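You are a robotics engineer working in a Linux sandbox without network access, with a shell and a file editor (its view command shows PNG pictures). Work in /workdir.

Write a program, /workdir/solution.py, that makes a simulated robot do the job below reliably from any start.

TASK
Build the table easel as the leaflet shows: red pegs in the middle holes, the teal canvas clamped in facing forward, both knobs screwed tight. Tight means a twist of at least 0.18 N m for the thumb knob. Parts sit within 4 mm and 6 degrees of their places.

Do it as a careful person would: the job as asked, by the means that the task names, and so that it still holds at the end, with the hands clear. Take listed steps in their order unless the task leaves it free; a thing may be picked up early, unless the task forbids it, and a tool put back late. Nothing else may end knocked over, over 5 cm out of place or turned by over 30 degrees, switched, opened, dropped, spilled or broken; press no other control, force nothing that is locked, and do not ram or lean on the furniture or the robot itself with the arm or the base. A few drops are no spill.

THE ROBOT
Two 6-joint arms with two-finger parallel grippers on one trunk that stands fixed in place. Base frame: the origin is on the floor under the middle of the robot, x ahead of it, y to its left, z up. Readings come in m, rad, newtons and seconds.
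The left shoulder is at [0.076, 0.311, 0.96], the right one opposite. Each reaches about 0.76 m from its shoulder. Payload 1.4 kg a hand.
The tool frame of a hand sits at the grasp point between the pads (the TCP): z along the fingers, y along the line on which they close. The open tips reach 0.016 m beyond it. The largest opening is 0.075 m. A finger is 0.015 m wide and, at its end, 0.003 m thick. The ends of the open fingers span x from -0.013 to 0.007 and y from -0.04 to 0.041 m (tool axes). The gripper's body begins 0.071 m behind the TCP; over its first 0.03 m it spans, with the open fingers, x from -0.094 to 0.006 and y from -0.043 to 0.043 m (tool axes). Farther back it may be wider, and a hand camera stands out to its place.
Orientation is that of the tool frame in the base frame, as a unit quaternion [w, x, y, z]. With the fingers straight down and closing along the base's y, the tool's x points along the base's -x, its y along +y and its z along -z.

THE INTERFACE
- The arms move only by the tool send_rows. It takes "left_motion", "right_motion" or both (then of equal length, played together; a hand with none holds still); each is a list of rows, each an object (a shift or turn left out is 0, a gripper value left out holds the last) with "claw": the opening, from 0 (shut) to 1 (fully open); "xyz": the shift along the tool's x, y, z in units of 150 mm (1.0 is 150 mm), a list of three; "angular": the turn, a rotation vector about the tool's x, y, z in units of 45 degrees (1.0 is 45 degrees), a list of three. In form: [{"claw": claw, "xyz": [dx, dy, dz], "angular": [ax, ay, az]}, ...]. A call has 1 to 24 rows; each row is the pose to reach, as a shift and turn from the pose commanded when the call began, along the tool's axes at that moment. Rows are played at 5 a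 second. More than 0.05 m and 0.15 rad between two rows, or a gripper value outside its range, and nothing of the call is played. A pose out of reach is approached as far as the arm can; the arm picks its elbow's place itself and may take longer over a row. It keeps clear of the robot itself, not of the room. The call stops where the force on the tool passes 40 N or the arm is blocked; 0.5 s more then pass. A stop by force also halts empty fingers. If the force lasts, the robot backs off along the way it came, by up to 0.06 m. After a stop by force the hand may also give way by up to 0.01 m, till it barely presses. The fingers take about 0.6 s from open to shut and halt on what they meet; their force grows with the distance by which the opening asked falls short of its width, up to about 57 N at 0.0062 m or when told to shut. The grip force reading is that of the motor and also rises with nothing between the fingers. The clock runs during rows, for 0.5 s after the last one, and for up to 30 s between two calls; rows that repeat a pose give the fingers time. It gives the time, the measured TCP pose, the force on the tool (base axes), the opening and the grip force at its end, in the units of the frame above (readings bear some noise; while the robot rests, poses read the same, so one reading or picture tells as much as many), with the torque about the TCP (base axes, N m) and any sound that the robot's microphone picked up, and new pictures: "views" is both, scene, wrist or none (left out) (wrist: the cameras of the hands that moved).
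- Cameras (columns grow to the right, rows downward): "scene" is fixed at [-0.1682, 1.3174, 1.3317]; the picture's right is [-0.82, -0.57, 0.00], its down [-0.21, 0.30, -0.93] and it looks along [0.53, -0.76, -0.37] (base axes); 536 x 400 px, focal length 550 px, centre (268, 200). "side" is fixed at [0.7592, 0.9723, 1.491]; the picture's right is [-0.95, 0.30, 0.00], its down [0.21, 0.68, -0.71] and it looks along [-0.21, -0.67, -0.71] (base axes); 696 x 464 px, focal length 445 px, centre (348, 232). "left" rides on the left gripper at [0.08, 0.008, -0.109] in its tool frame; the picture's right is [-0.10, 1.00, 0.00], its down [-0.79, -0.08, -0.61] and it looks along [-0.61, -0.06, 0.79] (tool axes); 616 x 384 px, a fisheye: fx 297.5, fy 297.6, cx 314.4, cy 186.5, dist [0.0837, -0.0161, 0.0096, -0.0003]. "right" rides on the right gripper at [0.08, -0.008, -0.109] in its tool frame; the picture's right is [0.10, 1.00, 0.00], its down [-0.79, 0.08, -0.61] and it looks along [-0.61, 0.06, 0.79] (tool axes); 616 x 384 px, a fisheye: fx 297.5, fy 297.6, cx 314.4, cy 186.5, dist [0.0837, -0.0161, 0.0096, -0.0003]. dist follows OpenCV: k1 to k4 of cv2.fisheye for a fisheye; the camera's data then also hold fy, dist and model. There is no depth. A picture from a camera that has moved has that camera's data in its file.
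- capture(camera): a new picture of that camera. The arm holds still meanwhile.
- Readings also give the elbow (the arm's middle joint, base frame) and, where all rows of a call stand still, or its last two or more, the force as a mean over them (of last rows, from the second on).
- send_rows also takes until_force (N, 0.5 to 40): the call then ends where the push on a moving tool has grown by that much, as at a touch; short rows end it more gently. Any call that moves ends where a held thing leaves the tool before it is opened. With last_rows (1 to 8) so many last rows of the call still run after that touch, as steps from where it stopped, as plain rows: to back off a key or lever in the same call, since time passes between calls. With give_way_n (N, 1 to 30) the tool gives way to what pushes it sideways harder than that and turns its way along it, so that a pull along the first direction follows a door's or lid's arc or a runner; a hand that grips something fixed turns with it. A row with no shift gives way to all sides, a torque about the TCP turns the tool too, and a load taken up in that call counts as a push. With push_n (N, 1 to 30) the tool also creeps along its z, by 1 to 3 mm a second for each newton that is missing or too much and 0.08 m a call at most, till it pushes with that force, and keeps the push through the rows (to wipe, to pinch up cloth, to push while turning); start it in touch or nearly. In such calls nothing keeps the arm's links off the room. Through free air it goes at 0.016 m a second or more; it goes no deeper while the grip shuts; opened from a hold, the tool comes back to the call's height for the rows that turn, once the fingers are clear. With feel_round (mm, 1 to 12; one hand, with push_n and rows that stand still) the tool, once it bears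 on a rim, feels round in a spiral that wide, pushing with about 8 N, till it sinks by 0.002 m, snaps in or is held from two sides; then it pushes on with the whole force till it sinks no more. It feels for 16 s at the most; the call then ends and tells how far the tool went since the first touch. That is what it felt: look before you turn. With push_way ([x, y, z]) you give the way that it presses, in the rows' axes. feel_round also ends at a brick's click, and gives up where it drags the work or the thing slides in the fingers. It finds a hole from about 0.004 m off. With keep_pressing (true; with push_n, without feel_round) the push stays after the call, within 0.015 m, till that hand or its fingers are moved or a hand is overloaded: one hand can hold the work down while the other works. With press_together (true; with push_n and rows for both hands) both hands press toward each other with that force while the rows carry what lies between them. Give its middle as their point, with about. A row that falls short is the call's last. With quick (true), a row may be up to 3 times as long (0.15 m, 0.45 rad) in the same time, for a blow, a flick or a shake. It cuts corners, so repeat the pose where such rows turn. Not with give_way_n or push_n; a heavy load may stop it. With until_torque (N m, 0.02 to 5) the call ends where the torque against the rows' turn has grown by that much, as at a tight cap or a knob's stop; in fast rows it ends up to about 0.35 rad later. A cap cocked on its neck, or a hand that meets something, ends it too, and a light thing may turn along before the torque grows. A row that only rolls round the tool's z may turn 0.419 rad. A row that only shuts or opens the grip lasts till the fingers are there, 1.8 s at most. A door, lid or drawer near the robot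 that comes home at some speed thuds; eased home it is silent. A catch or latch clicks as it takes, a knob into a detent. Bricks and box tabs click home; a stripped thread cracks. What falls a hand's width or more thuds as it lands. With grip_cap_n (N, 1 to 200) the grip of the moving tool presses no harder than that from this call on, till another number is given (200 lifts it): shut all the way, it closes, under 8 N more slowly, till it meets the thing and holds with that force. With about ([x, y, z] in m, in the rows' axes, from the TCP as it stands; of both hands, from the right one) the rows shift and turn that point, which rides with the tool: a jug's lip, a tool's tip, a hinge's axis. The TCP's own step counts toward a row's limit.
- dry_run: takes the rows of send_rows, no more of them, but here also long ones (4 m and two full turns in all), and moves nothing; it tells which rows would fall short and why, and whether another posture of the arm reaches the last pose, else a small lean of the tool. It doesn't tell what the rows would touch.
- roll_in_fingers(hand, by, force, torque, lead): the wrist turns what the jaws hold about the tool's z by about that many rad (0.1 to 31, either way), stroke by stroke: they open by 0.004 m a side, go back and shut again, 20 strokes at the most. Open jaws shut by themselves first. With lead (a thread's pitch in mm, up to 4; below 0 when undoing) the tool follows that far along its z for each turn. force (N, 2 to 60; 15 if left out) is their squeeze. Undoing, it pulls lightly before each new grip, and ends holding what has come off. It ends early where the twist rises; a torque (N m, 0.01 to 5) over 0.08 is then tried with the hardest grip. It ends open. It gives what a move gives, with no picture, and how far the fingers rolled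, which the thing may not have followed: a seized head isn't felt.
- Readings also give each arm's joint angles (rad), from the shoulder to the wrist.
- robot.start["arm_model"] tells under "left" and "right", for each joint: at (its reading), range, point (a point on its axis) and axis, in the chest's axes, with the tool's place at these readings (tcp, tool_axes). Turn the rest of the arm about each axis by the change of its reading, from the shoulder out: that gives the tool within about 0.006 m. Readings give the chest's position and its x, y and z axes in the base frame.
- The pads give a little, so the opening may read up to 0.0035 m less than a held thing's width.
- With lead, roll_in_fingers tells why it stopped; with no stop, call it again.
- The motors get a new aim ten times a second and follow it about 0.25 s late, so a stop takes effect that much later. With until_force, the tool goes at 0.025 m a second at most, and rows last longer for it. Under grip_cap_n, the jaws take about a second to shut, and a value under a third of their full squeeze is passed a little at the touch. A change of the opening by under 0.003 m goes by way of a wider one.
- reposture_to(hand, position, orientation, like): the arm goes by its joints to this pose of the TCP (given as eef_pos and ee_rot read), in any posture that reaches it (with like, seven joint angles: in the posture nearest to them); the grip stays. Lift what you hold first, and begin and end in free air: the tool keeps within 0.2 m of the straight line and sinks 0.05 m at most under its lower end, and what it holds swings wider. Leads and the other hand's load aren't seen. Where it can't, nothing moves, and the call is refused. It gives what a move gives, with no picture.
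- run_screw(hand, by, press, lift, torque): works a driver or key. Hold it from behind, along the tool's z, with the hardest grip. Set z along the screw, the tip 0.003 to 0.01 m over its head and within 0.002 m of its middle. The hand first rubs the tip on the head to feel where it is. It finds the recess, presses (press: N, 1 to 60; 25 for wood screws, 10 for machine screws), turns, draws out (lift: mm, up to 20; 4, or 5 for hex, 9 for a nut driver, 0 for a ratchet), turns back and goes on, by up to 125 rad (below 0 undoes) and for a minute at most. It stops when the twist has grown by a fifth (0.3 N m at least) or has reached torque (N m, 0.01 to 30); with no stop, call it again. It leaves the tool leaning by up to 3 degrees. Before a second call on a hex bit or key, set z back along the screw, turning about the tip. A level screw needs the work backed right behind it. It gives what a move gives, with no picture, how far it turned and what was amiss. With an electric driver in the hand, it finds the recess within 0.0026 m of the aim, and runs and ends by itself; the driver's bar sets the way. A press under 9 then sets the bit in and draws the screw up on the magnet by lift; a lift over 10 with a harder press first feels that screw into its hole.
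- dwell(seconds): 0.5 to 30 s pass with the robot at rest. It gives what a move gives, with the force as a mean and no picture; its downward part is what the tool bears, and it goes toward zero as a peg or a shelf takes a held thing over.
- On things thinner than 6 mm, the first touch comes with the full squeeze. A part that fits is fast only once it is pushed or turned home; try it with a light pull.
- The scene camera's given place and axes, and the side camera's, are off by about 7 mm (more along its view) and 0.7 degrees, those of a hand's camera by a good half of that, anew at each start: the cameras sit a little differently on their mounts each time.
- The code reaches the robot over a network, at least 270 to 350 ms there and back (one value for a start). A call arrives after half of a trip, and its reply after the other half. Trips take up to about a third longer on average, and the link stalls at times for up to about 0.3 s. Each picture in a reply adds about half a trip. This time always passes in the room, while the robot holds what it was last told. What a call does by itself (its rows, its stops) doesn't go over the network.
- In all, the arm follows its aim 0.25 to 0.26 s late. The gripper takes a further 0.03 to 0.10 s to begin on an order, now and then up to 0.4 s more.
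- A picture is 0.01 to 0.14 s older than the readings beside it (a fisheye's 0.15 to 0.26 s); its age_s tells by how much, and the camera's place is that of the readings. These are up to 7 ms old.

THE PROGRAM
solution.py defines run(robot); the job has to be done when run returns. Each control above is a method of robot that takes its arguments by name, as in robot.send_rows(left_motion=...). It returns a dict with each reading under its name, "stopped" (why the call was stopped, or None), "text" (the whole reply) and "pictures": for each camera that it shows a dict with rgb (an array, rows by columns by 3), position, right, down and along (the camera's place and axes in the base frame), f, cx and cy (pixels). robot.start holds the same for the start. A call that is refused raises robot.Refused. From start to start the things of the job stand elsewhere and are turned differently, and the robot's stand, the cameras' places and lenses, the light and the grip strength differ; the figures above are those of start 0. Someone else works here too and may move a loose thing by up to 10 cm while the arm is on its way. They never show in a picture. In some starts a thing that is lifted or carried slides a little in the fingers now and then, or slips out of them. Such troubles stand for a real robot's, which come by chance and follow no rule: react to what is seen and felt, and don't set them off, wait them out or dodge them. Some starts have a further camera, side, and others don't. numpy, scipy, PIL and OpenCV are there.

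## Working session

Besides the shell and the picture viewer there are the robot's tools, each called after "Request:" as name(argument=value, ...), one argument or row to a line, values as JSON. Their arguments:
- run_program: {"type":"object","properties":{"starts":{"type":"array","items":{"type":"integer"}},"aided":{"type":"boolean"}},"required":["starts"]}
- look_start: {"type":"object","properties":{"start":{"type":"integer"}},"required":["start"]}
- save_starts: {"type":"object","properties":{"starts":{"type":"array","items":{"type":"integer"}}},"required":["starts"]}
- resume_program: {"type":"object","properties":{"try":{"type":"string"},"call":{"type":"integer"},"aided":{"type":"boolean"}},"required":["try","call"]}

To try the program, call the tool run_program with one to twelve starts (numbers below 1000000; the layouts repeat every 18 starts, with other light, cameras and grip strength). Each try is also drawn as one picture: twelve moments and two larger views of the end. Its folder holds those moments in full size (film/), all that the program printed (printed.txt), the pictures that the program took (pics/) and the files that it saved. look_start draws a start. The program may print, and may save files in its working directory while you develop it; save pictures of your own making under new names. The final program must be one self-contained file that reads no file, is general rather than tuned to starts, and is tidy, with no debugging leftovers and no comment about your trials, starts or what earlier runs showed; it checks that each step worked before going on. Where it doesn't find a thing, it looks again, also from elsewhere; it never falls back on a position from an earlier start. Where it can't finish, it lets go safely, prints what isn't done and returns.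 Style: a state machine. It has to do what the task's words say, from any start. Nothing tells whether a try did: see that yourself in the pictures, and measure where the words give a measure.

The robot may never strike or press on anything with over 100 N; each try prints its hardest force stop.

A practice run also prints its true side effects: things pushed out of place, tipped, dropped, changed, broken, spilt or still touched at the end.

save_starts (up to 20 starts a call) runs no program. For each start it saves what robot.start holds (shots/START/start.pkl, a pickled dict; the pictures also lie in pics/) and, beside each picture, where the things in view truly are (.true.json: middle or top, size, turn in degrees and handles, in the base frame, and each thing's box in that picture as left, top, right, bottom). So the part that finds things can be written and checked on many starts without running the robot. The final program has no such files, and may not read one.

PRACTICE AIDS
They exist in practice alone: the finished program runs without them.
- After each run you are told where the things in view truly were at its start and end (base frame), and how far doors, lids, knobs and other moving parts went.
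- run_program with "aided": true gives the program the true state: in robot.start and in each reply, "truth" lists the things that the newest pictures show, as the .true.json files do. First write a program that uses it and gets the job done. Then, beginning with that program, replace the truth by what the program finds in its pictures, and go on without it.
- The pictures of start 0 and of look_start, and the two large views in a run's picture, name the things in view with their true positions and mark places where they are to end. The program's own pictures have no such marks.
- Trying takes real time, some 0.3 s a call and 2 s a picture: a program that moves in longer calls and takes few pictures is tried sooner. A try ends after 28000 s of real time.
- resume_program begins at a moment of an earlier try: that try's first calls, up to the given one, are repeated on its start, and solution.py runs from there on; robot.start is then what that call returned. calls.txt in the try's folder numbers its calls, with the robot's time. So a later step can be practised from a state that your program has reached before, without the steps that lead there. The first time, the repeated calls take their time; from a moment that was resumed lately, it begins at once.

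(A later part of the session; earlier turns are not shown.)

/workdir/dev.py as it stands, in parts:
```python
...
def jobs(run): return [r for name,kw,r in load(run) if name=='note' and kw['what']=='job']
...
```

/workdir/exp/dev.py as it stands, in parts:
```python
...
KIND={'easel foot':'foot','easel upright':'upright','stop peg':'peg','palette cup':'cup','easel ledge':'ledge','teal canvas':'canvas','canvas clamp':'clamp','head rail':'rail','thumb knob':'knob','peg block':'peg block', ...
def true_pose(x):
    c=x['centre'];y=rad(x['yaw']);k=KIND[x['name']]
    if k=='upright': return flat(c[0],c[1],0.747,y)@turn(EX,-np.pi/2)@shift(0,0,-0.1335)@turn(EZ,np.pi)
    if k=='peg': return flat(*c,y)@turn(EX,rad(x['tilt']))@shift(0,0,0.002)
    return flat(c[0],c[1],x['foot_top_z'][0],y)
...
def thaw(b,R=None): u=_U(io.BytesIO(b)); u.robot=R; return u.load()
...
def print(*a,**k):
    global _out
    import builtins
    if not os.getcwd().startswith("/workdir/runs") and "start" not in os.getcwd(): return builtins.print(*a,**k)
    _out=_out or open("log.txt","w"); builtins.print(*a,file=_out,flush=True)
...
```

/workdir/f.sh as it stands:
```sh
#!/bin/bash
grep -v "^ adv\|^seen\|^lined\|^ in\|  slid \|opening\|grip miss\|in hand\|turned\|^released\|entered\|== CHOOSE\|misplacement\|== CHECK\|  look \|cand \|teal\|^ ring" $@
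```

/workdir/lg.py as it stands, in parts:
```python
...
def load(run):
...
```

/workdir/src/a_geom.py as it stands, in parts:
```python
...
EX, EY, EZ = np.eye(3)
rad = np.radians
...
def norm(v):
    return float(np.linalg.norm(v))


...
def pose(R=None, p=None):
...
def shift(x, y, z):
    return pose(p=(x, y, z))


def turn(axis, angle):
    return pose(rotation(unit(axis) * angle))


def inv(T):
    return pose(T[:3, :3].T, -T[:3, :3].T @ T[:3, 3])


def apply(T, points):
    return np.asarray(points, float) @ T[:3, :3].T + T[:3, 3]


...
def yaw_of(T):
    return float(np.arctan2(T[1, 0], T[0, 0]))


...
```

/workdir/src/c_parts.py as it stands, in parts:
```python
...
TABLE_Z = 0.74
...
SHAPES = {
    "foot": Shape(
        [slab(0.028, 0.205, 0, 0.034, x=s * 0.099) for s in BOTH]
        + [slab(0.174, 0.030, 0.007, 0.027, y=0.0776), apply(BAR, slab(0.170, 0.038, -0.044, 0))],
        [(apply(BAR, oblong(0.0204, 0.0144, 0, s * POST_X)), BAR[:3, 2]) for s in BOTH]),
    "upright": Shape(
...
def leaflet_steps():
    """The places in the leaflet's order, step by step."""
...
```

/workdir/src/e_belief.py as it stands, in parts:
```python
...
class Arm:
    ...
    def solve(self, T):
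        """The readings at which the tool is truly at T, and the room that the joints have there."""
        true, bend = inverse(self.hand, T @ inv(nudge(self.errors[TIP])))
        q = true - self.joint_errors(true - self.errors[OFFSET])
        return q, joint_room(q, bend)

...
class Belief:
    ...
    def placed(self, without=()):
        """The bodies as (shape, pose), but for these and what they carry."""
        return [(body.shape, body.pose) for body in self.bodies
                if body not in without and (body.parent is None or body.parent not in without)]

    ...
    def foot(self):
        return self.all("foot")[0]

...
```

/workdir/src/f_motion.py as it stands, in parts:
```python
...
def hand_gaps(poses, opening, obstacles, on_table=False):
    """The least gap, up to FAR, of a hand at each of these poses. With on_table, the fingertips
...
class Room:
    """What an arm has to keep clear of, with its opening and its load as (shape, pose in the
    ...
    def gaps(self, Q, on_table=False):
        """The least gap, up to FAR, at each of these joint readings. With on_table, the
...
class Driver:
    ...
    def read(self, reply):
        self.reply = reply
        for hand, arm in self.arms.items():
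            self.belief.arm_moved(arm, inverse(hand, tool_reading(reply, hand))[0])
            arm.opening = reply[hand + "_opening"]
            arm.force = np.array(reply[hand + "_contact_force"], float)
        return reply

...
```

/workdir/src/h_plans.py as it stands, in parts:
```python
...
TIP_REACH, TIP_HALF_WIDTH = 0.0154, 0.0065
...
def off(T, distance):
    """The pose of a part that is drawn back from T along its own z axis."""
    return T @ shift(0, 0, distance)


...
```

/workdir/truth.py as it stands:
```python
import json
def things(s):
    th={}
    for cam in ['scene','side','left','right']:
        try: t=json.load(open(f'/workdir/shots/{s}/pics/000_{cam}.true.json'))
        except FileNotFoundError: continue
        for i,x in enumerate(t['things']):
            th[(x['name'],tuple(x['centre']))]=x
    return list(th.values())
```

```bash
cd /workdir && export OMP_NUM_THREADS=1 OPENBLAS_NUM_THREADS=1; cat > tmp/pg.py <<'E'
exec(open('/workdir/dev.py').read())
import glob
for run in sorted(glob.glob(sys.argv[1])):
    PL=[p for p in sum(leaflet_steps(),[]) if p.kind=='peg']; last={}; F=None; n=0; out={0:[],1:[]}
    for name,kw,r in load(run):
        if name in('note','start') or not isinstance(r,dict): continue
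        n+=1
        Fs=[x for x in r.get('truth',[]) if KIND[x['name']]=='foot']
        if not Fs: continue
        T=true_pose(Fs[0])
        for x in r.get('truth',[]):
            if KIND[x['name']]=='peg':
                c=apply(inv(T),x['centre'])
                for i,P in enumerate(PL):
                    d=(apply(inv(P.local),c)-SHAPES['peg'].middle)*1e3
                    if norm(d)<20 and (i not in last or abs(d[2]-last[i])>1.3):
                        out[i].append((n,round(d[2],1))); last[i]=d[2]
    print(run[-8:]); 
    for i in out: print('   ',' '.join('%d:%.1f'%v for v in out[i][-14:]))
E
PYTHONPATH=$PYTHONPATH:/workdir python3 tmp/pg.py 'runs/023_*'; ./f.sh runs/023_start138/log.txt | grep "^==\|Trouble" | cut -c1-120 | tail -42
```

```text
start130
    189:16.1 190:8.1 193:0.9
    244:16.9 245:10.8 248:4.7 249:-0.6 287:0.7
start131
    164:15.3 165:10.3 168:6.1 169:0.0 267:-1.3 268:0.3 534:1.6 936:3.0
    246:12.1 248:4.3 249:-0.0 467:1.4 493:-0.1
start132
    153:16.8 154:13.9 155:9.5 158:7.8 159:1.4 160:0.1 526:1.6
    204:19.8 206:13.2 208:5.9 209:3.8 212:1.3 609:-0.1
start133
    252:18.3 253:13.0 256:6.1 257:0.1 608:2.2 1064:0.4
    301:16.9 302:12.8 303:10.8 306:5.7 307:1.6 420:-0.0 811:1.9 1065:0.5
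start134
    206:17.8 207:12.6 208:9.7 211:5.5 212:-0.8 233:1.0 254:-0.7 255:1.1 259:-0.3 452:1.3 896:3.2
    301:11.3 302:-0.1 855:1.9
start135
    184:16.4 185:11.2 188:4.1 189:-1.0 260:0.9 264:-0.4 534:1.2 918:3.2 983:1.2
    240:16.1 241:10.1 244:1.8 245:-0.7 261:0.7 263:-0.8 267:0.6
start136
    124:15.3 125:12.4 128:7.1 129:1.7 830:0.3 834:1.6
    170:16.2 171:9.6 174:6.4 175:0.9 568:2.5 827:1.1 859:-0.5
start137
    338:14.9 339:8.9 342:1.5 343:-0.6 490:1.4 491:-0.8 647:1.0 652:-0.6 656:1.1 658:-0.5 660:1.1 752:-0.4
    396:14.6 397:11.6 400:6.2 401:-1.1 451:0.8
start138
    148:2.8 288:1.1 417:-0.4 420:0.9 607:2.2 609:0.9 615:2.2 616:0.9 623:2.2 783:3.6 934:4.9 984:6.6 1024:7.9 1054:9.5
    212:11.7 213:5.0 216:-0.5 253:1.0 418:-0.5 420:0.8
start139
    360:16.3 361:10.9 364:2.4 365:-0.2 576:1.6 659:-0.1 664:1.2 1128:-0.3
    409:10.6 412:3.5 413:0.3 493:1.9 498:0.0 514:1.6 517:-0.2 520:1.3 594:-0.1 1019:1.3
start140
    236:16.2 237:7.2 240:0.0 566:1.8 599:-0.2 658:1.2
    289:17.4 290:12.3 293:8.0 294:-0.3 604:1.5
start141
    197:13.7 198:7.6 201:-0.6 207:1.2 1072:-0.6 1080:0.7
    250:17.5 251:12.4 254:5.4 255:-1.0 404:0.9
== RECOVER canvas 5 call 356 t 884 cpu 208
== SEARCH canvas 5 call 358 t 888 cpu 208
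== SWEEP canvas 5 call 367 t 923 cpu 214
== FETCH canvas 5 call 367 t 923 cpu 215
Trouble while trying to pick up the next part: the canvas block is not where it was
== RECOVER canvas 5 call 371 t 936 cpu 218
== SEARCH canvas 5 call 373 t 940 cpu 219
== SWEEP canvas 5 call 381 t 967 cpu 225
== FETCH canvas 5 call 381 t 967 cpu 225
== ARRANGE canvas 5 call 381 t 967 cpu 226
== FETCH canvas 5 call 393 t 1021 cpu 279
Trouble while trying to pick up the next part: the canvas block is not where it was
== RECOVER canvas 5 call 398 t 1038 cpu 282
== SEARCH canvas 5 call 400 t 1043 cpu 282
== SWEEP canvas 5 call 409 t 1074 cpu 288
== FETCH canvas 5 call 409 t 1074 cpu 290
== ARRANGE canvas 5 call 409 t 1074 cpu 292
== FETCH canvas 5 call 424 t 1137 cpu 339
== FIT canvas 5 call 435 t 1165 cpu 343
== SWEEP clamp 6 call 457 t 1207 cpu 350
== FETCH clamp 6 call 457 t 1207 cpu 350
== FIT clamp 6 call 466 t 1230 cpu 351
== SWEEP rail 7 call 492 t 1284 cpu 357
== FETCH rail 7 call 492 t 1284 cpu 357
== FIT rail 7 call 501 t 1305 cpu 359
== SWEEP knob 8 call 535 t 1372 cpu 368
== FETCH knob 8 call 535 t 1372 cpu 368
== FETCH knob 8 call 553 t 1417 cpu 376
== FIT knob 8 call 563 t 1448 cpu 382
== TIGHTEN knob 8 call 583 t 1495 cpu 390
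== SWEEP knob 9 call 788 t 1965 cpu 397
== FETCH knob 9 call 788 t 1965 cpu 397
== FIT knob 9 call 799 t 1992 cpu 399
== TIGHTEN knob 9 call 825 t 2045 cpu 405
== SWEEP cup 10 call 995 t 2440 cpu 411
== FETCH cup 10 call 995 t 2440 cpu 411
== FIT cup 10 call 1005 t 2462 cpu 414
== SWEEP cup 11 call 1031 t 2535 cpu 441
== FETCH cup 11 call 1031 t 2535 cpu 441
== FIT cup 11 call 1041 t 2564 cpu 444
== INSPECT cup 11 call 1069 t 2618 cpu 452
== LEAVE cup 11 call 1076 t 2643 cpu 455
```

```bash
cd /workdir && cat dev.py | head -120; cat exp/job.py exp/stop2.py; sed -n 1,80p src/a_geom.py
```

```text
# offline helpers that work with the real modules
import sys; sys.path.insert(0,'/workdir/src')
from lg import *
import glob,os
import re
for _f in sorted(glob.glob('/workdir/src/*.py')): exec(compile(re.sub(r'^from [a-z]_\w+ import \*','',open(_f).read(),flags=re.M),_f,'exec'))
from truth import things
import time
import time as _time
KIND={'easel foot':'foot','easel upright':'upright','stop peg':'peg','palette cup':'cup','easel ledge':'ledge','teal canvas':'canvas','canvas clamp':'clamp','head rail':'rail','thumb knob':'knob','peg block':'peg block','canvas block':'canvas block','easel leaflet':'leaflet'}
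def true_pose(x):
    c=x['centre'];y=rad(x['yaw']);k=KIND[x['name']]
    if k=='upright': return flat(c[0],c[1],0.747,y)@turn(EX,-np.pi/2)@shift(0,0,-0.1335)
    if k=='peg': return flat(*c,y)@turn(EX,PEGSIGN*rad(x['tilt']))@shift(0,0,0.002)
    return flat(c[0],c[1],x['foot_top_z'][0],y)
PEGSIGN=-1
def pic(p): return {**p,'rgb':img(p)[:,:,::-1]} if 'png' in p else p
def overlay(B,view,s=2,bodies=None,box=None,gamma=0.75,fingers=False,none=False):
    im=cv2.resize((255*(view.image[:,:,::-1]/255).clip(0,1)**gamma).astype(np.uint8),None,fx=s,fy=s,interpolation=cv2.INTER_CUBIC)
    C=B.camera(view); eye=C[:3,3]
    items=[(b.shape,b.pose,B.scenery(view,b)) for b in (bodies or B.bodies)]
    if none: items=[]
    if fingers: items+=[(sh,T,[]) for sh,T in B.arms[view.hand].gripper()]
    for sh,T,oth in items:
        k,P,_,_=sh.edges_seen_from(apply(inv(T),eye)); P=P[~sh.hides(apply(inv(T),eye),sh.points[k],-0.0003)]; P=apply(T,P); P=P[~hidden(eye,P,oth,0)]
        Pc=apply(inv(C),P); Pc=Pc[Pc[:,2]>0.01]
        for u in (view.project(Pc)+.5)*s-.5:
            if 0<=u[0]<im.shape[1]-1 and 0<=u[1]<im.shape[0]-1: cv2.circle(im,(int(round(u[0])),int(round(u[1]))),1 if s>2.5 else 0,(255,255,0),-1)
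    if box: im=im[int(box[1]*s):int(box[3]*s),int(box[0]*s):int(box[2]*s)]
    return im
def start_belief(r):
    B=Belief({h:inv(meas(r,h))@camera_pose(r['pictures'][h]) for h in HANDS})
    for h in HANDS: B.arms[h].q=inverse(h,meas(r,h))[0]
    return B
def view_of(B,h,p):
    a=B.arms[h]; v=View(B.arms,h,pic(p)); a.table_colour=v.table_colour; return v
exec(open('/workdir/exp/dev.py').read())
import functools
@functools.lru_cache(3)
def looks(run):
    """(call index, hand, picture, belief after the look)"""
    out=[]; last=None
    for name,kw,r in load(run):
        if name=='capture': last=(kw['camera'],r['pictures'][kw['camera']])
        if name=='note' and kw['what']=='state' and last: out.append((r[0],*last,r[1])); last=None
    return out
def scene_at(item):
    n,h,p,st=item; B=thaw(st); return B,view_of(B,h,p)
def film(run,calls,s=1.25,cols=2,out='tmp/a.png',box=None,raw=False):
    ims=[]
    for it in looks(run):
        if it[0] in calls:
            B,v=scene_at(it); bx=box[it[0]] if isinstance(box,dict) else box
            im=np.ascontiguousarray(overlay(B,v,s,box=bx,none=raw))
            cv2.putText(im,'%d %s'%(it[0],it[1]),(5,20),0,0.6,(0,255,255),2); ims.append(im)
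    sheet(ims,cols,out)
def closeups(runs,kind,point,size=0.03,n=6,px=300,out='tmp/a.png',cols=6,cond=None,lines=True,gamma=0.75):
    """the nearest unhidden views of a point of a part, as virtual pinhole crops"""
    C_=[]
    for run in runs:
        for it in looks(run):
            B=thaw(it[3]); a=B.arms[it[1]]; v=a.lens; C=a.tool()@a.camera_in_tool()
            for b in B.all(kind):
                P=apply(b.pose,point); c=apply(inv(C),P)
                if c[2]<0.02 or not v.inside(v.project(c),25) or hidden(C[:3,3],P[None],[(o.shape,o.pose) for o in B.bodies if o is not b],0.003)[0]: continue
                d=unit(apply(inv(b.pose),C[:3,3])-point)
                if cond and not cond(b,d): continue
                C_.append((norm(c),d,run,it,B.bodies.index(b)))
    C_.sort(key=lambda x:x[0]); ch=[]
    for c in C_:
        if all(norm(c[1]-o[1])>0.2 for o in ch): ch.append(c)
    ims=[]
    for dist,d,run,it,k in ch[:n]:
        B,v=scene_at(it); b=B.bodies[k]; C=B.camera(v); eye=C[:3,3]; P=apply(b.pose,point)
        F=frame(eye,P-eye,-b.pose[:3,2] if abs(d[2])<0.9 else b.pose[:3,1]); u=(np.arange(px)-px/2+.5)/px*size
        G=np.dstack([*np.meshgrid(u,u),np.full((px,px),dist)])
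        im=sample(np.array(pic(it[2])['rgb'],np.float32),v.project(apply(inv(C)@F,G)),cv2.INTER_LANCZOS4); im=np.ascontiguousarray((255*(im[:,:,::-1]/255).clip(0,1)**gamma).astype(np.uint8))
        if lines:
            kk,Q,_,_=b.shape.edges_seen_from(apply(inv(b.pose),eye)); Q=Q[~b.shape.hides(apply(inv(b.pose),eye),b.shape.points[kk],-0.0003)]; Q=apply(inv(F)@b.pose,Q)
            for x,y in Q[:,:2]/Q[:,2:]*dist/size*px+px/2: cv2.circle(im,(int(x),int(y)),1,(255,255,0),-1)
        cv2.putText(im,'%s %d d%.0f'%(run[5:],it[0],dist*1e3),(3,12),0,0.4,(0,255,255)); ims.append(im)
    sheet(ims,cols,out)
Arm.recent={}
def jobs(run): return [r for name,kw,r in load(run) if name=='note' and kw['what']=='job']
def job_at(run,call,state=None):
    it=[j for j in jobs(run) if j[0]==call and state in (None,j[1])][-1]; return thaw(it[2])
def job_from(B):
    J=Job.__new__(Job); J.hands=Hands.__new__(Hands); J.belief=J.hands.belief=B; J.planner=J.hands.planner=Planner(B); J.arms=J.hands.arms=B.arms
    J.steps=leaflet_steps(); J.places=sum(J.steps,[]); J.place=J.places[0]; J.count=collections.Counter(); J.shunned=[]; J.keep_out=[]; J.obstacle=None; return J
def _note(self,state):
    print('==',state.name,self.place.kind,self.places.index(self.place),'call',self.robot.calls,'t %.0f'%self.hands.reply['time_s'],'cpu %.0f'%_time.process_time())
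    if state in (State.FETCH,State.ARRANGE,State.SWEEP,State.SEARCH,State.RECOVER,State.CHECK,State.TIGHTEN,State.TIDY,State.CLEAR,State.PUT_DOWN) and not type(self.robot).__name__=='Mock':
        self.robot.note('job',(self.robot.calls,state.name,freeze(self)))
    if STOP(self,state): raise SystemExit
def _explain(self,e):
    import builtins
    builtins.print('T%d %s %s: %s'%(self.robot.calls,self.place.kind,type(e).__name__,e)) if not type(self.robot).__name__=='Mock' else 0
    if not isinstance(e,Trouble): print(traceback.format_exc())
    else: print('   at',' < '.join('%s:%d'%(f.name,f.lineno) for f in traceback.extract_tb(e.__traceback__)[:0:-1]))
Job.note=_note; Job.explain=_explain
STOP=lambda job,state: False
def main(R):
    J=Job(R)
    try: J.run()
    except SystemExit: pass
    say('end: t %.0f'%J.hands.reply['time_s'],'done',sum(p.done for p in J.places),'of',len(J.places),'cpu %.0f'%_time.process_time(),'rss %.0f'%(__import__('resource').getrusage(0).ru_maxrss/1e3))
_T0=_time.time()
STOP=lambda job,state: _time.time()-_T0>7200 or sum(v for k,v in job.count.items() if k[0]=='troubles')>14
import collections
import contextlib
import enum
import functools
import itertools

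import cv2
import numpy as np
from scipy import ndimage, sparse
from scipy.sparse.csgraph import dijkstra
from scipy.spatial import ConvexHull
from scipy.spatial.transform import Rotation

# ---------------------------------------------------------------- rigid motions

EX, EY, EZ = np.eye(3)
rad = np.radians


def vec(*values):
    return np.array(values, float)


def unit(v):
    return np.asarray(v, float) / (np.linalg.norm(v) + 1e-12)


def norm(v):
    return float(np.linalg.norm(v))


def wrap(angle):
    return (angle + np.pi) % (2 * np.pi) - np.pi


def rotation(vector):
    return cv2.Rodrigues(np.array(vector, float))[0]


def rotvec(R):
    return Rotation.from_matrix(R[:3, :3]).as_rotvec()


def pose(R=None, p=None):
    T = np.eye(4)
    if R is not None:
        T[:3, :3] = R
    if p is not None:
        T[:3, 3] = p
    return T


def shift(x, y, z):
    return pose(p=(x, y, z))


def turn(axis, angle):
    return pose(rotation(unit(axis) * angle))


def inv(T):
    return pose(T[:3, :3].T, -T[:3, :3].T @ T[:3, 3])


def apply(T, points):
    return np.asarray(points, float) @ T[:3, :3].T + T[:3, 3]


def moved(T, offset):
    """The pose T, shifted along the base's axes."""
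    return pose(T[:3, :3], T[:3, 3] + offset)


def flat(x, y, z, yaw):
    return shift(x, y, z) @ turn(EZ, yaw)


def yaw_of(T):
    return float(np.arctan2(T[1, 0], T[0, 0]))
```

```bash
cd /workdir && cat src/e_belief.py; cat src/g_survey.py
```

```text
from d_vision import *

# ---------------------------------------------------------------- what is believed about arms and parts

# Standard deviations of an arm's unknowns. Its joints truly stand off their readings by an offset,
# a gain, a sag under gravity and a play that changes with every move; its camera and its fingers
# sit a little off their places.
ARM_DOUBT = np.concatenate([
    vec(15, 30, 35, 45, 25, 30), vec(8, 10, 14, 10, 5, 4), vec(0, 2, 4, 12, 15, 12),
    vec(3.5, 2.5, 2.5, 3, 3, 3), vec(3, 3, 5, 12, 12, 12), vec(1, 1, 1, 6, 6, 6)]) * 1e-3
OFFSET, GAIN, SAG, PLAY, MOUNT, TIP = (slice(6 * k, 6 * k + 6) for k in range(6))
USUAL_JOINTS = vec(0, 0.6, 1.7, 0.5, 0, 0)
PLAY_KEPT = vec(0.75, 1, 1, 1, 0.97, 0.97)
MOST_BODIES = 17

PAINT = {"foot": ("wood",), "upright": ("wood",), "ledge": ("wood",), "rail": ("wood",),
         "clamp": ("maroon",), "peg": ("red",), "knob": ("black",), "cup": ("steel", "black"),
         "canvas": ("teal", "linen"), "peg block": ("brown",), "canvas block": ("brown",),
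         "leaflet": ("white",)}


def nudge(v):
    return pose(rotation(v[3:]), v[:3])


def lever(T, pivot):
    """Turns a small motion in the frame T into one of the pivot, along the base's axes."""
    R = T[:3, :3]
    return np.block([[R, np.cross(R.T, pivot - T[:3, 3]).T], [np.zeros((3, 3)), R]])


def fit_floor(camera, shape, T):
    """The covariance of the error that all of a shape's edges in one picture share."""
    ray = apply(T, shape.middle) - camera[:3, 3]
    across = 1e-4 + 8e-4 * norm(ray) + 3e-3 * norm(ray) ** 2
    floor = np.diag(np.repeat([across, 1e-3 + across / shape.radius / 2], 3) ** 2)
    floor[:3, :3] += np.outer(ray, ray) * (across / shape.radius / 2) ** 2
    return floor


def hand_shapes(opening, T):
    return [(jaws(round(opening * 1000)), T), (PALM, T @ shift(0, 0, 0.004))]


def gravity_torques(hand, q):
    T, places, ways = forward(hand, q, True)
    weights = ((12, places[..., 1:3, :].mean(-2)), (9, places[..., 2:4, :].mean(-2)),
               (5, places[..., 4, :]), (7, T[..., :3, :] @ vec(-0.04, 0, -0.1, 1)))
    torques = np.zeros(np.shape(q))
    for (weight, centre), last in zip(weights, (2, 3, 4, 6)):
        arm = np.cross(centre[..., None, :] - places, -weight * EZ)
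        torques[..., :last] += (ways * arm).sum(-1)[..., :last]
    return torques - vec(0, 6, 3, 0, 0, 0)


class Arm:
    """An arm's readings, its last command and its errors as far as they are known."""

    def __init__(self, hand, first, mount):
        self.hand, self.mount = hand, mount
        self.slots = slice(first, first + len(ARM_DOUBT))
        self.errors = np.zeros(len(ARM_DOUBT))
        self.q, self.opening, self.force = np.zeros(6), FULL_OPENING, np.zeros(3)
        self.table_colour = USUAL_TABLE_COLOUR
        self.command, self.aim, self.lens = np.eye(4), self.q, None
        self.bias, self.rests, self.recent = np.zeros(6), 0, {}

    def terms(self, q):
        return np.ones(6), q - USUAL_JOINTS, gravity_torques(self.hand, q), np.ones(6)

    def joint_errors(self, q):
        return sum(self.errors[part] * term
                   for part, term in zip((OFFSET, GAIN, SAG, PLAY), self.terms(q)))

    def links(self, q):
        T, places, ways = forward(self.hand, q + self.joint_errors(q), True)
        return T @ nudge(self.errors[TIP]), places, ways

    def tool(self, q=None):
        """Where the tool truly is at these readings."""
        q = self.q if q is None else q
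        key = q.tobytes() + self.errors.tobytes()
        if key not in self.recent:
            self.recent = {**dict(list(self.recent.items())[-20:]), key: self.links(q)[0]}
        return self.recent[key]

    def camera_in_tool(self):
        return self.mount @ nudge(self.errors[MOUNT])

    def solve(self, T):
        """The readings at which the tool is truly at T, and the room that the joints have there."""
        true, bend = inverse(self.hand, T @ inv(nudge(self.errors[TIP])))
        q = true - self.joint_errors(true - self.errors[OFFSET])
        return q, joint_room(q, bend)

    def jacobian(self, pivot, with_mount):
        """How a point of the tool (or of the camera) moves with this arm's errors."""
        T, places, ways = self.links(self.q)
        joints = np.vstack([np.cross(ways, pivot - places).T, ways.T])
        return np.hstack([joints * term for term in self.terms(self.q)]
                         + [lever(T @ self.camera_in_tool(), pivot) * with_mount, lever(T, pivot)])

    def gripper(self):
        return hand_shapes(self.opening, self.tool())


class Body:
    """A thing in the room: on the table (no parent), in a hand (an Arm) or on another body.
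    missed counts the pictures in a row that should have shown it and did not."""

    def __init__(self, kind, slots, T):
        self.kind, self.shape, self.slots = kind, SHAPES[kind], slots
        self.parent, self.local, self.missed = None, T, 0
        self.home = self.last_rest = T

    @property
    def pose(self):
        return frame_of(self.parent) @ self.local

    @property
    def middle(self):
        return apply(self.pose, self.shape.middle)

    def looks_from(self, eye):
        """The shape and the colours to go by; from in front, those of the canvas's painted face."""
        if self.kind == "canvas" and unit(eye - self.middle) @ self.pose[:3, 1] < -0.25:
            return PAINTING, ("teal",)
        return self.shape, PAINT[self.kind]


def frame_of(parent):
    if parent is None:
        return np.eye(4)
    return parent.tool() if isinstance(parent, Arm) else parent.pose


class Belief:
    """A Kalman filter over both arms' errors and the poses of all bodies."""

    def __init__(self, mounts):
        n = len(ARM_DOUBT)
        self.arms = {hand: Arm(hand, k * n, mounts[hand]) for k, hand in enumerate(HANDS)}
        self.bodies, self.table = [], None
        self.spread = np.zeros((2 * n + 6 * MOST_BODIES,) * 2)
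        self.random = np.random.default_rng(0)
        for arm in self.arms.values():
            self.reset(arm.slots, np.diag(ARM_DOUBT ** 2))

    def reset(self, slots, spread):
        self.spread[slots, :] = self.spread[:, slots] = 0
        self.spread[slots, slots] = spread

    def all(self, kind):
        return [body for body in self.bodies if body.kind == kind]

    def placed(self, without=()):
        """The bodies as (shape, pose), but for these and what they carry."""
        return [(body.shape, body.pose) for body in self.bodies
                if body not in without and (body.parent is None or body.parent not in without)]

    def held(self, arm):
        return next((body for body in self.bodies if body.parent is arm), None)

    def add(self, kind, T, doubt):
        self.bodies.append(self.suppose(kind, T, doubt, len(self.bodies)))
        return self.bodies[-1]

    def suppose(self, kind, T, doubt, number=MOST_BODIES - 1):
        """A body at T that is not counted among the known ones."""
        first = 2 * len(ARM_DOUBT) + 6 * number
        body = Body(kind, slice(first, first + 6), T)
        self.put(body, None, T, doubt)
        return body

    @contextlib.contextmanager
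    def lacking(self, bodies):
        """For a while, leave these bodies and what they carry out of the known ones."""
        known = self.bodies
        self.bodies = [b for b in known if b not in bodies and b.parent not in bodies]
        try:
            yield
        finally:
            self.bodies = known

    @property
    def foot(self):
        return self.all("foot")[0]

    def block_under(self, body):
        return next((block for block in self.bodies if body in self.riders(block)), None)

    def riders(self, body):
        """What stands in this block."""
        return [b for b in self.bodies if b.parent is None and body.kind == b.kind + " block"
                and b.pose[2, 2] > 0.9 and body.shape.depth(apply(inv(body.pose), b.pose[:3, 3])) < 0.004]

    def put(self, body, parent, T, doubt):
        """Start anew with the body at T, carried by the parent. See loosen for the doubt."""
        body.parent, body.local = parent, inv(frame_of(parent)) @ T
        body.last_rest = T if parent is None else body.last_rest
        self.reset(body.slots, 0)
        self.loosen(body, doubt)

    def loosen(self, body, doubt, axes=None):
        """Add doubt about a body's pose: three shifts and three turns about a frame's axes
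        (the base's axes at the body's middle, unless a frame is given)."""
        axes = shift(*body.middle) if axes is None else axes
        A = np.linalg.solve(lever(body.pose, body.middle), lever(axes, body.middle))
        A[5] *= body.kind not in ROUND
        self.spread[body.slots, body.slots] += A @ np.diag(np.square(doubt)) @ A.T

    def arm_moved(self, arm, q):
        way = np.abs(q - arm.q).max()
        arm.q = q
        if way > 0.002:
            kept = PLAY_KEPT * np.exp(-way / 0.6)
            play = slice(arm.slots.start + PLAY.start, arm.slots.start + PLAY.stop)
            arm.errors[PLAY] *= kept
            self.spread[play, :] *= kept[:, None]
            self.spread[:, play] *= kept
            self.spread[play, play] += np.diag((1 - kept ** 2) * ARM_DOUBT[PLAY] ** 2)

    def jacobian(self, thing, pivot, with_mount=False):
        """How a point that rides with a body or an arm moves with all the unknowns."""
        J = np.zeros((6, len(self.spread)))
        while isinstance(thing, Body):
            J[:, thing.slots] = lever(thing.pose, pivot)
            thing = thing.parent
        if thing is not None:
            J[:, thing.slots] = thing.jacobian(pivot, with_mount)
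        return J

    def doubt_between(self, a, b, point):
        """The covariance of how a stands to b, at this point."""
        J = self.jacobian(a, point) - self.jacobian(b, point)
        return J @ self.spread @ J.T

    def camera(self, view):
        arm = self.arms[view.hand]
        self.arm_moved(arm, view.q)
        return arm.tool() @ arm.camera_in_tool()

    def scenery(self, view, without=None):
        """Everything that may stand in the camera's way in a view, as (shape, pose)."""
        return [(body.shape, body.pose) for body in self.bodies if body is not without] + view.hands(self)

    def fit(self, view, body):
        camera = self.camera(view)
        J = self.jacobian(body, body.middle) - self.jacobian(self.arms[view.hand], body.middle, True)
        alike = [(other.shape, other.pose) for other in self.bodies
                 if other is not body and set(PAINT[other.kind]) & set(PAINT[body.kind])]
        floor, (shape, colours) = fit_floor(camera, body.shape, body.pose), body.looks_from(camera[:3, 3])
        fit = Fit(view, camera, shape, body.pose, colours, J @ self.spread @ J.T + floor,
                  self.scenery(view, body), alike, self.random)
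        fit.jacobian, fit.floor = J, floor
        if "linen" in colours and fit.quality < 0.75:  # bare linen is as pale as the walls
            fit.quality = fit.evidence = fit.lines = 0.0
        return fit

    def learn(self, fit):
        link = self.spread @ fit.jacobian.T
        spread = fit.jacobian @ link + fit.floor
        change = link @ np.linalg.solve(spread, fit.motion)
        self.spread -= link @ np.linalg.solve(np.eye(6) + fit.precision @ spread, fit.precision) @ link.T
        self.spread = (self.spread + self.spread.T) / 2
        self.correct(change)

    def learn_seated(self, body, depth):
        """Learn that a body which seemed to be at this depth has gone all the way down."""
        link = self.spread[body.slots.start + 2].copy()
        gain = link / (link[body.slots.start + 2] + 0.0002 ** 2)
        self.spread -= np.outer(gain, link)
        self.correct(-depth * gain)

    def correct(self, change):
        for arm in self.arms.values():
            arm.errors += change[arm.slots]
        for body in self.bodies:
            body.local = body.local @ nudge(change[body.slots])

    def observe(self, view, bodies, needed=None):
        """Fit these bodies to the picture in turn and learn from the good fits; for the needed
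        one, a fair fit will do."""
        fits = {}
        for body in bodies:
            fit = self.fit(view, body)
            if fit.quality < 0.75 and fit.lines > 12:
                before = self.spread.copy()
                self.unsettle(body)
                wider = self.fit(view, body)
                if wider.quality > max(GOOD_FIT, fit.quality + 0.15):
                    fit = wider
                else:
                    self.spread = before
            if fit.good or body is needed and fit.quality > FAIR_FIT:
                self.learn(fit)
                body.missed = 0
            elif fit.lines > 15 and fit.quality < NO_FIT and (body is needed or body.parent is None):
                body.missed += 1
            fits[body] = fit
        return fits

    def unsettle(self, body):
        """Allow for the body having been pushed, or having slid in the fingers. An upright
        can only rock in its mortise or go with the foot."""
        if body.parent is None:
            self.loosen(body, (0.006, 0.006, 0, 0, 0, 0.06))
        elif isinstance(body.parent, Arm):
            self.loosen(body, (0.004, 0.0005, 0.004, 0.02, 0.12, 0.02), body.parent.tool())
        elif body.kind == "upright":
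            self.unsettle(body.parent)
            self.loosen(body, (0, 0, 0, 0.012, 0.012, 0.005), body.pose)
        else:
            self.loosen(body, (0.002, 0.002, 0.008, 0.04, 0.03, 0.01), body.pose)

    def seat_camera(self, view):
        """Learn from the open fingers' outlines how the camera sits on the hand. Seen from
        behind, the rounded fingertips look a little short."""
        arm = self.arms[view.hand]
        shape = jaws(round(arm.opening * 1000))
        camera, T = self.camera(view), arm.tool() @ shift(0, 0, -0.0018)
        pivot = apply(T, shape.middle)
        J = self.jacobian(arm, pivot) - self.jacobian(arm, pivot, True)
        floor = fit_floor(camera, shape, T)
        fit = Fit(view, camera, shape, T, ("black", "steel"), J @ self.spread @ J.T + floor,
                  [(PALM, T @ shift(0, 0, 0.012))], [], self.random)
        fit.jacobian, fit.floor = J, floor
        if fit.quality > 0.5:
            self.learn(fit)
        return fit
from f_motion import *

# ---------------------------------------------------------------- looking

# Joint angles, in degrees, from which the hands' cameras see the whole table between them.
SURVEY = {
    "left": ((-26, 5, 92, 81, 1, 26), (-32, 40, 49, 80, 12, 22), (-17, 35, 61, 72, 6, -39),
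             (15, 19, 91, 70, -10, 40), (22, 20, 76, 63, 11, -31), (38, 10, 88, 81, -7, -39)),
    "right": ((41, 21, 74, 78, 9, -31), (37, 42, 46, 80, -13, -32), (21, 24, 84, 66, 8, -72),
              (3, 33, 65, 62, -5, 46), (12, 19, 77, 73, -20, -2), (6, -5, 102, 81, 0, 4)),
}
PARKED = vec(1.0, -0.05, 1.45, 1.2, 0, 0)


def parked(arm):
    return PARKED * vec(SIDE[arm.hand], 1, 1, 1, 1, 1)


def table_outline(belief, views):
    """The table's top as a flat solid, from where the pictures show its colour."""
    x, y = np.meshgrid(np.arange(0.1, 1.1, 0.005), np.arange(-0.8, 1.1, 0.005), indexing="ij")
    cells = np.dstack([x, y, np.full(x.shape, TABLE_Z)])
    green = np.zeros(x.shape, bool)
    for view in views:
        seen = apply(inv(belief.camera(view)), cells)
        pixels = view.project(seen)
        green |= (view.inside(pixels) & (np.linalg.norm(seen, axis=2) < 0.6)
                  & (sample(view.likeness(("table",)), pixels) > 0.6))
    labels, _ = ndimage.label(ndimage.binary_opening(green, iterations=2))
    top = cells[labels == 1 + np.argmax(np.bincount(labels.ravel())[1:])]
    top = top[ConvexHull(top[:, :2]).vertices]
    return Solid(np.vstack([top - EZ, top + EZ]))


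def vantages(arm, point, room, distances, random, count=1500):
    """Clear postures from which the arm's camera looks at the point past its own fingers."""
    out = point - arm_base(arm.hand)
    R = (axis_turns(2, np.arctan2(out[1], out[0]) + random.uniform(-0.5, 0.5, count))
         @ axis_turns(1, -random.uniform(-0.1, 1.6, count))
         @ axis_turns(0, random.uniform(-0.9, 0.9, count))
         @ axis_turns(2, random.uniform(-1.8, 1.8, count)) @ TOOL_DOWN)
    rays = np.column_stack([random.uniform(-0.4, 0.4, count), random.uniform(-0.42, -0.18, count),
                            np.ones(count)])
    rays *= (random.uniform(*distances, count) / np.linalg.norm(rays, axis=1))[:, None]
    poses = np.tile(np.eye(4), (count, 1, 1))
    poses[:, :3, :3] = R
    poses[:, :3, 3] = point - np.einsum("nij,nj->ni", R, apply(arm.camera_in_tool(), rays))
    Q, spare = arm.solve(poses)
    Q = Q[spare > 0.08][:150]
    return Q[room.gaps(Q) > TRAVEL_GAP] if len(Q) else Q


def shown(arm, q, points, placed):
    """How well the arm's camera would show each of these points on the table from a posture."""
    T = arm.tool(q)
    camera = T @ arm.camera_in_tool()
    seen = apply(inv(camera), points)
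    free = ~hidden(camera[:3, 3], points, placed + hand_shapes(arm.opening, T), 0.008)
    distance = np.linalg.norm(seen, axis=1)
    steep = (camera[2, 3] - TABLE_Z) / distance
    return arm.lens.inside(arm.lens.project(seen), 20) * free * np.minimum(0.42 * steep / distance, 1)


def best_vantages(belief, arm, other, points, bodies, room):
    """Postures for a look, first those whose picture would tell most about how the two bodies
    stand to each other at these points."""
    pivot = np.mean(points, axis=0)
    J = np.vstack([belief.jacobian(body, pivot) for body in bodies])
    prior = np.diag(np.tile(vec(4e-4, 4e-4, 4e-4, 4e-3, 4e-3, 4e-3) ** 2, 3))
    prior[:12, :12] += J @ belief.spread @ J.T
    prior[12:, 12:] *= 50
    between = np.vstack([lever(shift(*pivot), point)[:3] for point in points])
    between = np.hstack([between, -between, 0 * between])
    scored = []
    for q in vantages(arm, pivot, room, (0.11, 0.32), belief.random)[:30]:
        T = arm.tool(q)
        precision = np.linalg.inv(prior)
        for k, body in enumerate(bodies):
            others = ([(b.shape, b.pose) for b in belief.bodies if b is not body]
                      + hand_shapes(arm.opening, T) + other.gripper())
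            camera = T @ arm.camera_in_tool()
            shape, colours = body.looks_from(camera[:3, 3])
            outline = Outline(arm.lens, camera, shape, body.pose, pivot, others, [])
            A = np.zeros((len(outline.pixels), 18))
            A[:, 6 * k:6 * k + 6], A[:, 12:] = outline.jacobian, -outline.jacobian
            precision += A.T @ (A * outline.weight[:, None] * (0.003 if "linen" in colours else 0.3))
        scored.append((np.sqrt(np.trace(between @ np.linalg.inv(precision) @ between.T) / len(points))
                       + 1e-4 * joint_way(q, arm.q), q))
    return [q for _, q in sorted(scored, key=lambda pair: pair[0])]
```

```bash
cd /workdir && export OMP_NUM_THREADS=1 OPENBLAS_NUM_THREADS=1; cat > tmp/p1.py <<'E'
exec(open('/workdir/dev.py').read())
def poke(aside, above, roll, low):
    T = turn(EX, -above) @ turn(EY, aside) @ turn(EY, np.pi) @ turn(EZ, roll)
    return shift(0, -low, 0.016) @ T @ shift(0, 0, -TIP_REACH)
C=[(a,b,r,l) for a in (-50,-35,-18,0,18,35,50) for b in (-10,0,8,16) for r in range(0,360,45) for l in (0.004,0.007)]
Ts=np.array([poke(*rad(c[:3]),c[3]) for c in C])
PL=sum(leaflet_steps(),[]); standing=shift(0,0,TABLE_Z)
ok={}
for P in PL[2:4]:
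    easel=[(SHAPES['foot'],standing)]+[(SHAPES[p.kind],standing@p.local) for p in PL if p is not P]
    g=hand_gaps(standing@P.local@Ts,0.0,easel); ok[P]=g>0.0025
    print(ok[P].sum(), sorted({(c[1],c[2],c[3]) for c,o in zip(C,ok[P]) if o and c[0]==0}))
for run in sorted(glob.glob('runs/02[23]_*')):
    J=thaw(jobs(run)[-1][2]); B=J.belief
    if sum(p.done for p in J.places)<10: continue
    out=[]
    for P,place in zip(PL[2:4],J.places[2:4]):
        for arm in B.arms.values():
            seat=B.foot.pose@P.local; T=Ts[ok[P]]; cs=[c for c,o in zip(C,ok[P]) if o]
            Q0,s0=arm.solve(seat@T); Q1,s1=arm.solve(off(seat,0.035)@T); s=np.minimum(s0,s1)
            R=Room(arm,0.0,B.placed([place.body]))
            good=(s>0.06)
            if good.any(): good[good]=np.minimum(R.gaps(Q0[good]),R.gaps(Q1[good]))>0.0015
            out.append('%s %2d %-22s'%(arm.hand[0],good.sum(),str(cs[np.argmax(np.where(good,np.minimum(s,0.2)-0.001*np.abs([c[0] for c in cs]),-9))][:3])+'%.2f'%s[good].max() if good.any() else ''))
    print(run[-3:],np.round(B.foot.pose[:2,3],2),'%4.0f'%np.degrees(yaw_of(B.foot.pose)),' '.join(out))
E
PYTHONPATH=$PYTHONPATH:/workdir python3 tmp/p1.py; sed -n 80,165p src/a_geom.py
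```

```text
48 [(-10, 0, 0.004), (-10, 0, 0.007), (-10, 180, 0.004), (-10, 180, 0.007), (0, 0, 0.004), (0, 0, 0.007), (0, 45, 0.007), (0, 90, 0.004), (0, 90, 0.007), (0, 180, 0.004), (0, 180, 0.007), (8, 0, 0.007), (8, 45, 0.007), (8, 90, 0.007), (8, 180, 0.007)]
46 [(-10, 0, 0.004), (-10, 0, 0.007), (-10, 180, 0.004), (-10, 180, 0.007), (0, 0, 0.004), (0, 0, 0.007), (0, 90, 0.004), (0, 90, 0.007), (0, 135, 0.007), (0, 180, 0.004), (0, 180, 0.007), (8, 0, 0.007), (8, 90, 0.007), (8, 180, 0.007)]
119 [   0.5    0.2]  128 l  0                        r  0                        l  0                        r  0                       
123 [   0.5    0.2]  116 l  0                        r  0                        l  0                        r  0                       
125 [   0.4   -0.0]  -75 l  0                        r  0                        l  0                        r  0                       
127 [   0.5    0.1]   76 l  0                        r  0                        l  0                        r  0                       
131 [   0.5    0.1]  -56 l  6 (0, 8, 90)0.32         r  3 (0, 8, 0)0.52          l  9 (0, 8, 0)0.34          r  3 (0, 8, 0)0.32         
132 [   0.5    0.4]   80 l  0                        r  0                        l  0                        r  0                       
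133 [   0.5    0.2]  121 l  0                        r  0                        l  0                        r  0                       
134 [   0.4    0.5]   95 l  0                        r  0                        l  0                        r  0                       
135 [   0.5    0.2]   37 l  0                        r  7 (-35, -10, 0)0.47      l  0                        r  0                       
136 [   0.4    0.0]  -90 l  0                        r  0                        l  0                        r  0                       
138 [   0.5    0.1] -122 l  3 (-18, 0, 180)0.21      r  6 (35, -10, 180)0.31     l  0                        r  3 (18, 8, 180)0.26      
139 [   0.5    0.3]  110 l  0                        r  0                        l  0                        r  0                       
140 [   0.4    0.2]  -88 l  0                        r  4 (0, -10, 0)0.53        l  3 (0, 8, 0)0.47          r  3 (0, -10, 180)0.50     
141 [   0.5    0.2]  120 l  0                        r  0                        l  0                        r  0                       


def frame(p, z, y):
    """A pose at p with the given z axis and its y axis as near to y as can be."""
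    z = unit(z)
    x = unit(np.cross(y, z))
    return pose(np.column_stack([x, np.cross(z, x), z]), p)


def apart(A, B):
    """Distance and angle between two poses."""
    return norm(A[:3, 3] - B[:3, 3]), norm(rotvec(A[:3, :3].T @ B[:3, :3]))


def blend(A, B, s):
    R = A[:3, :3] @ rotation(rotvec(A[:3, :3].T @ B[:3, :3]) * s)
    return pose(R, A[:3, 3] + s * (B[:3, 3] - A[:3, 3]))


# ---------------------------------------------------------------- the arms' kinematics

HANDS = ("left", "right")
SIDE = {"left": 1.0, "right": -1.0}
SHOULDER_Z, UPPER_ARM, FOREARM, WRIST_LINK = 0.96, 0.264, (0.245, 0.06), 0.074
WRIST_IN_TOOL = vec(-0.044, 0.0, -0.1663)
JOINT_LOW = vec(-2.58, -1.535, 0.30, -1.535, -1.535, -2.059)
JOINT_HIGH = vec(2.58, 2.059, 3.054, 1.535, 1.535, 2.059)
TOOL_DOWN = np.diag([-1.0, 1.0, -1.0])


def arm_base(hand):
    return vec(0.06, 0.3 * SIDE[hand], SHOULDER_Z)


def axis_turns(axis, angles):
    """Rotation matrices about the x, y or z axis (0, 1, 2) for an array of angles."""
    R = np.zeros(np.shape(angles) + (3, 3))
    i, j = (axis + 1) % 3, (axis + 2) % 3
    R[..., axis, axis] = 1
    R[..., i, i] = R[..., j, j] = np.cos(angles)
    R[..., j, i], R[..., i, j] = np.sin(angles), -np.sin(angles)
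    return R


def forward(hand, q, links=False):
    """The tool's pose at these joint angles (one set or many); with links, also the joints'
    places and axes."""
    steps = ((0, 0, 0), (0.02, 0, 0), (0, 0, UPPER_ARM), (FOREARM[0], 0, FOREARM[1]),
             (0, 0, -WRIST_LINK), (0, 0, 0))
    angles = q - vec(0, 0, np.pi / 2, np.pi / 2, 0, 0)
    R, p, places, ways = axis_turns(2, 0 * angles[..., 0]), arm_base(hand), [], []
    for k, (axis, step) in enumerate(zip((2, 1, 1, 1, 0, 2), steps)):
        p = p + R @ step
        places.append(p)
        ways.append(R[..., axis])
        R = R @ axis_turns(axis, angles[..., k])
    T = np.zeros(R.shape[:-2] + (4, 4))
    T[..., :3, :3] = R @ TOOL_DOWN
    T[..., :3, 3], T[..., 3, 3] = p - T[..., :3, :3] @ WRIST_IN_TOOL, 1
    return (T, np.stack(places, -2), np.stack(ways, -2)) if links else T


def inverse(hand, T):
    """Joint angles for a tool pose (one or many), and how far the elbow is from stretched
    (below 0: out of reach)."""
    x, y, z = np.moveaxis(T[..., :3, :3] @ WRIST_IN_TOOL + T[..., :3, 3] - arm_base(hand), -1, 0)
    q0 = np.arctan2(y, x)
    M = axis_turns(2, -q0) @ T[..., :3, :3] @ TOOL_DOWN
    pitch = np.arctan2(M[..., 0, 2], M[..., 2, 2])
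    q4 = -np.arcsin(np.clip(M[..., 1, 2], -1, 1))
    q5 = np.arctan2(M[..., 1, 0], M[..., 1, 1])
    r = np.hypot(x, y) - 0.02 + WRIST_LINK * np.sin(pitch)
    h = z + WRIST_LINK * np.cos(pitch)
    fore, kink = np.hypot(*FOREARM), np.arctan2(FOREARM[1], FOREARM[0])
    cos_bend = (r * r + h * h - UPPER_ARM ** 2 - fore ** 2) / (2 * UPPER_ARM * fore)
    bend = np.arccos(np.clip(cos_bend, -1, 1))
    q1 = np.arctan2(r, h) - np.arctan2(fore * np.sin(bend), UPPER_ARM + fore * np.cos(bend))
    q2 = bend + kink
    q = np.stack([q0, q1, q2, wrap(pitch - q1 - q2 + np.pi), q4, q5], -1)
    return q, bend - np.maximum(cos_bend - 1, 0)


def joint_room(q, bend):
    """How far the joints keep from their limits. A nearly stretched arm is hard to steer, so the
    elbow's bend counts for less."""
    return np.minimum(np.minimum(q - JOINT_LOW, JOINT_HIGH - q).min(-1), 0.55 * bend - 0.037)
```

```bash
cd /workdir && export OMP_NUM_THREADS=1 OPENBLAS_NUM_THREADS=1; cat > tmp/pg2.py <<'E'
exec(open('/workdir/dev.py').read())
import glob
for run in sorted(glob.glob(sys.argv[1])):
    PL=[p for p in sum(leaflet_steps(),[]) if p.kind=='peg']; n=0; S={0:[],1:[]}
    try: L=load(run)
    except Exception: continue
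    for name,kw,r in L:
        if name in('note','start') or not isinstance(r,dict): continue
        n+=1
        Fs=[x for x in r.get('truth',[]) if KIND[x['name']]=='foot']
        if not Fs: continue
        T=true_pose(Fs[0])
        for x in r.get('truth',[]):
            if KIND[x['name']]=='peg':
                c=apply(inv(T),x['centre'])
                for i,P in enumerate(PL):
                    d=(apply(inv(P.local),c)-SHAPES['peg'].middle)*1e3
                    if norm(d)<20: S[i].append((n,d[2],x['tilt']))
    marks={}
    for l in open(run+'/log.txt'):
        w=l.split()
        if l.startswith('== SWEEP'): marks.setdefault(w[2]+w[3],int(w[5]))
        if l.startswith('== INSPECT'): marks.setdefault('end',int(w[5]))
    if 'end' not in marks: continue
    s=''
    for i in S:
        a=np.array(S[i]); s+=' |'
        for k in ('ledge4','canvas5','clamp6','knob8','knob9','cup10','end'):
            m=a[(a[:,0]>marks[k]-12)&(a[:,0]<marks[k]+12)]
            s+=' %4.1f'%m[:,1].mean() if len(m) else '    -'
        s+=' t%.0f'%a[-1,2]
    print(run[5:8],run[14:],s,marks['knob9']-marks['knob8'],marks['cup10']-marks['knob9'])
E
PYTHONPATH=$PYTHONPATH:/workdir python3 tmp/pg2.py 'runs/0[12][0-9]_*' 2>&1 | tail -50
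```

```text
Traceback (most recent call last):
  File "/workdir/tmp/pg2.py", line 20, in <module>
    for l in open(run+'/log.txt'):
             ~~~~^^^^^^^^^^^^^^^^
FileNotFoundError: [Errno 2] No such file or directory: 'runs/010_start0/log.txt'
```

```bash
cd /workdir && export OMP_NUM_THREADS=1 OPENBLAS_NUM_THREADS=1; ls runs | cut -c1-3 | uniq -c | tail -12 | tr '\n' ' '; PYTHONPATH=$PYTHONPATH:/workdir python3 tmp/pg2.py 'runs/02[0-9]_*' 2>&1 | tail -50;  PYTHONPATH=$PYTHONPATH:/workdir python3 tmp/pg2.py 'runs/01[89]_*' 2>&1 | tail -50; df -h . | tail -1
```

```text
      3 012       1 013       2 014       1 015       1 016       1 017      12 018       8 019      12 020       6 021      12 022      12 023 022 119  |  0.3  0.9 -0.2  0.5  1.7  0.9  1.4 t83 |  0.8  1.4  0.2  1.3  0.6  2.0  1.4 t83 157 160
022 123  |  1.3  1.3  1.5  1.5  1.5  1.7 16.3 t104 |  1.3  0.6  1.3  1.4  2.4  2.7    - t96 291 189
022 124  | -0.0  0.8  0.1  0.2  1.1  2.6 14.7 t117 |  2.4  0.9  1.0    -    -  2.0    - t105 163 176
022 127  |  0.2  0.2  0.3  1.1  2.0  2.0  1.3 t83 |  3.9  1.3  1.4  1.2  1.3  1.4  2.1 t83 167 253
023 131  |  0.1  0.7  0.4  0.8  2.1  2.6  2.7 t83 |  1.7  0.5  0.9  0.4  0.4  0.4  0.4 t83 180 229
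023 132  |  0.2    -    -  0.5  1.4  1.4  1.8 t83 |  4.6  1.0  0.9  0.9  0.9 -0.1 -0.1 t83 142 147
023 133  |  0.6  1.3  1.3  1.3  1.4  2.2  0.5 t83 |  1.1  1.0  0.9  0.9  0.9  0.9  0.9 t83 253 185
023 134  |  0.3  0.9  0.4    -    -  1.3    - t83 |  0.4  0.5  0.9  0.9  0.9  0.9  1.1 t83 160 154
023 135  |  0.0 -0.1  0.2  0.3  2.3  2.2  1.6 t83 |  1.0 -0.2 -0.2 -0.2  0.8  0.8  1.3 t83 182 247
023 136  |  1.9  1.4  1.4  1.4  1.5  1.9  1.5 t83 |  2.5  0.7  0.7  0.7  1.6  1.8  0.5 t83 217 190
023 138  |  2.7  0.4  1.3  1.0  2.8  7.2 10.3 t90 |  1.2  0.7  0.8  1.7  0.8  1.7  0.8 t83 253 207
023 139  | -0.0  0.3  0.6  1.0  0.7  0.1  0.3 t82 |  0.5  0.5 -0.1  0.7  0.4  0.7  1.5 t82 167 166
023 140  | -0.2 -0.2  0.7 -0.0  1.1  1.4  0.7 t82 |  2.3  0.2  0.6  0.6  1.3  1.6  1.6 t83 294 231
023 141  |  0.2  0.1  1.0    -  1.0    -  0.6 t83 |  1.6 -0.1  0.8  1.0  1.0  1.7  0.1 t83 254 188
/dev/vda        252G   11G   71G  14% /
```

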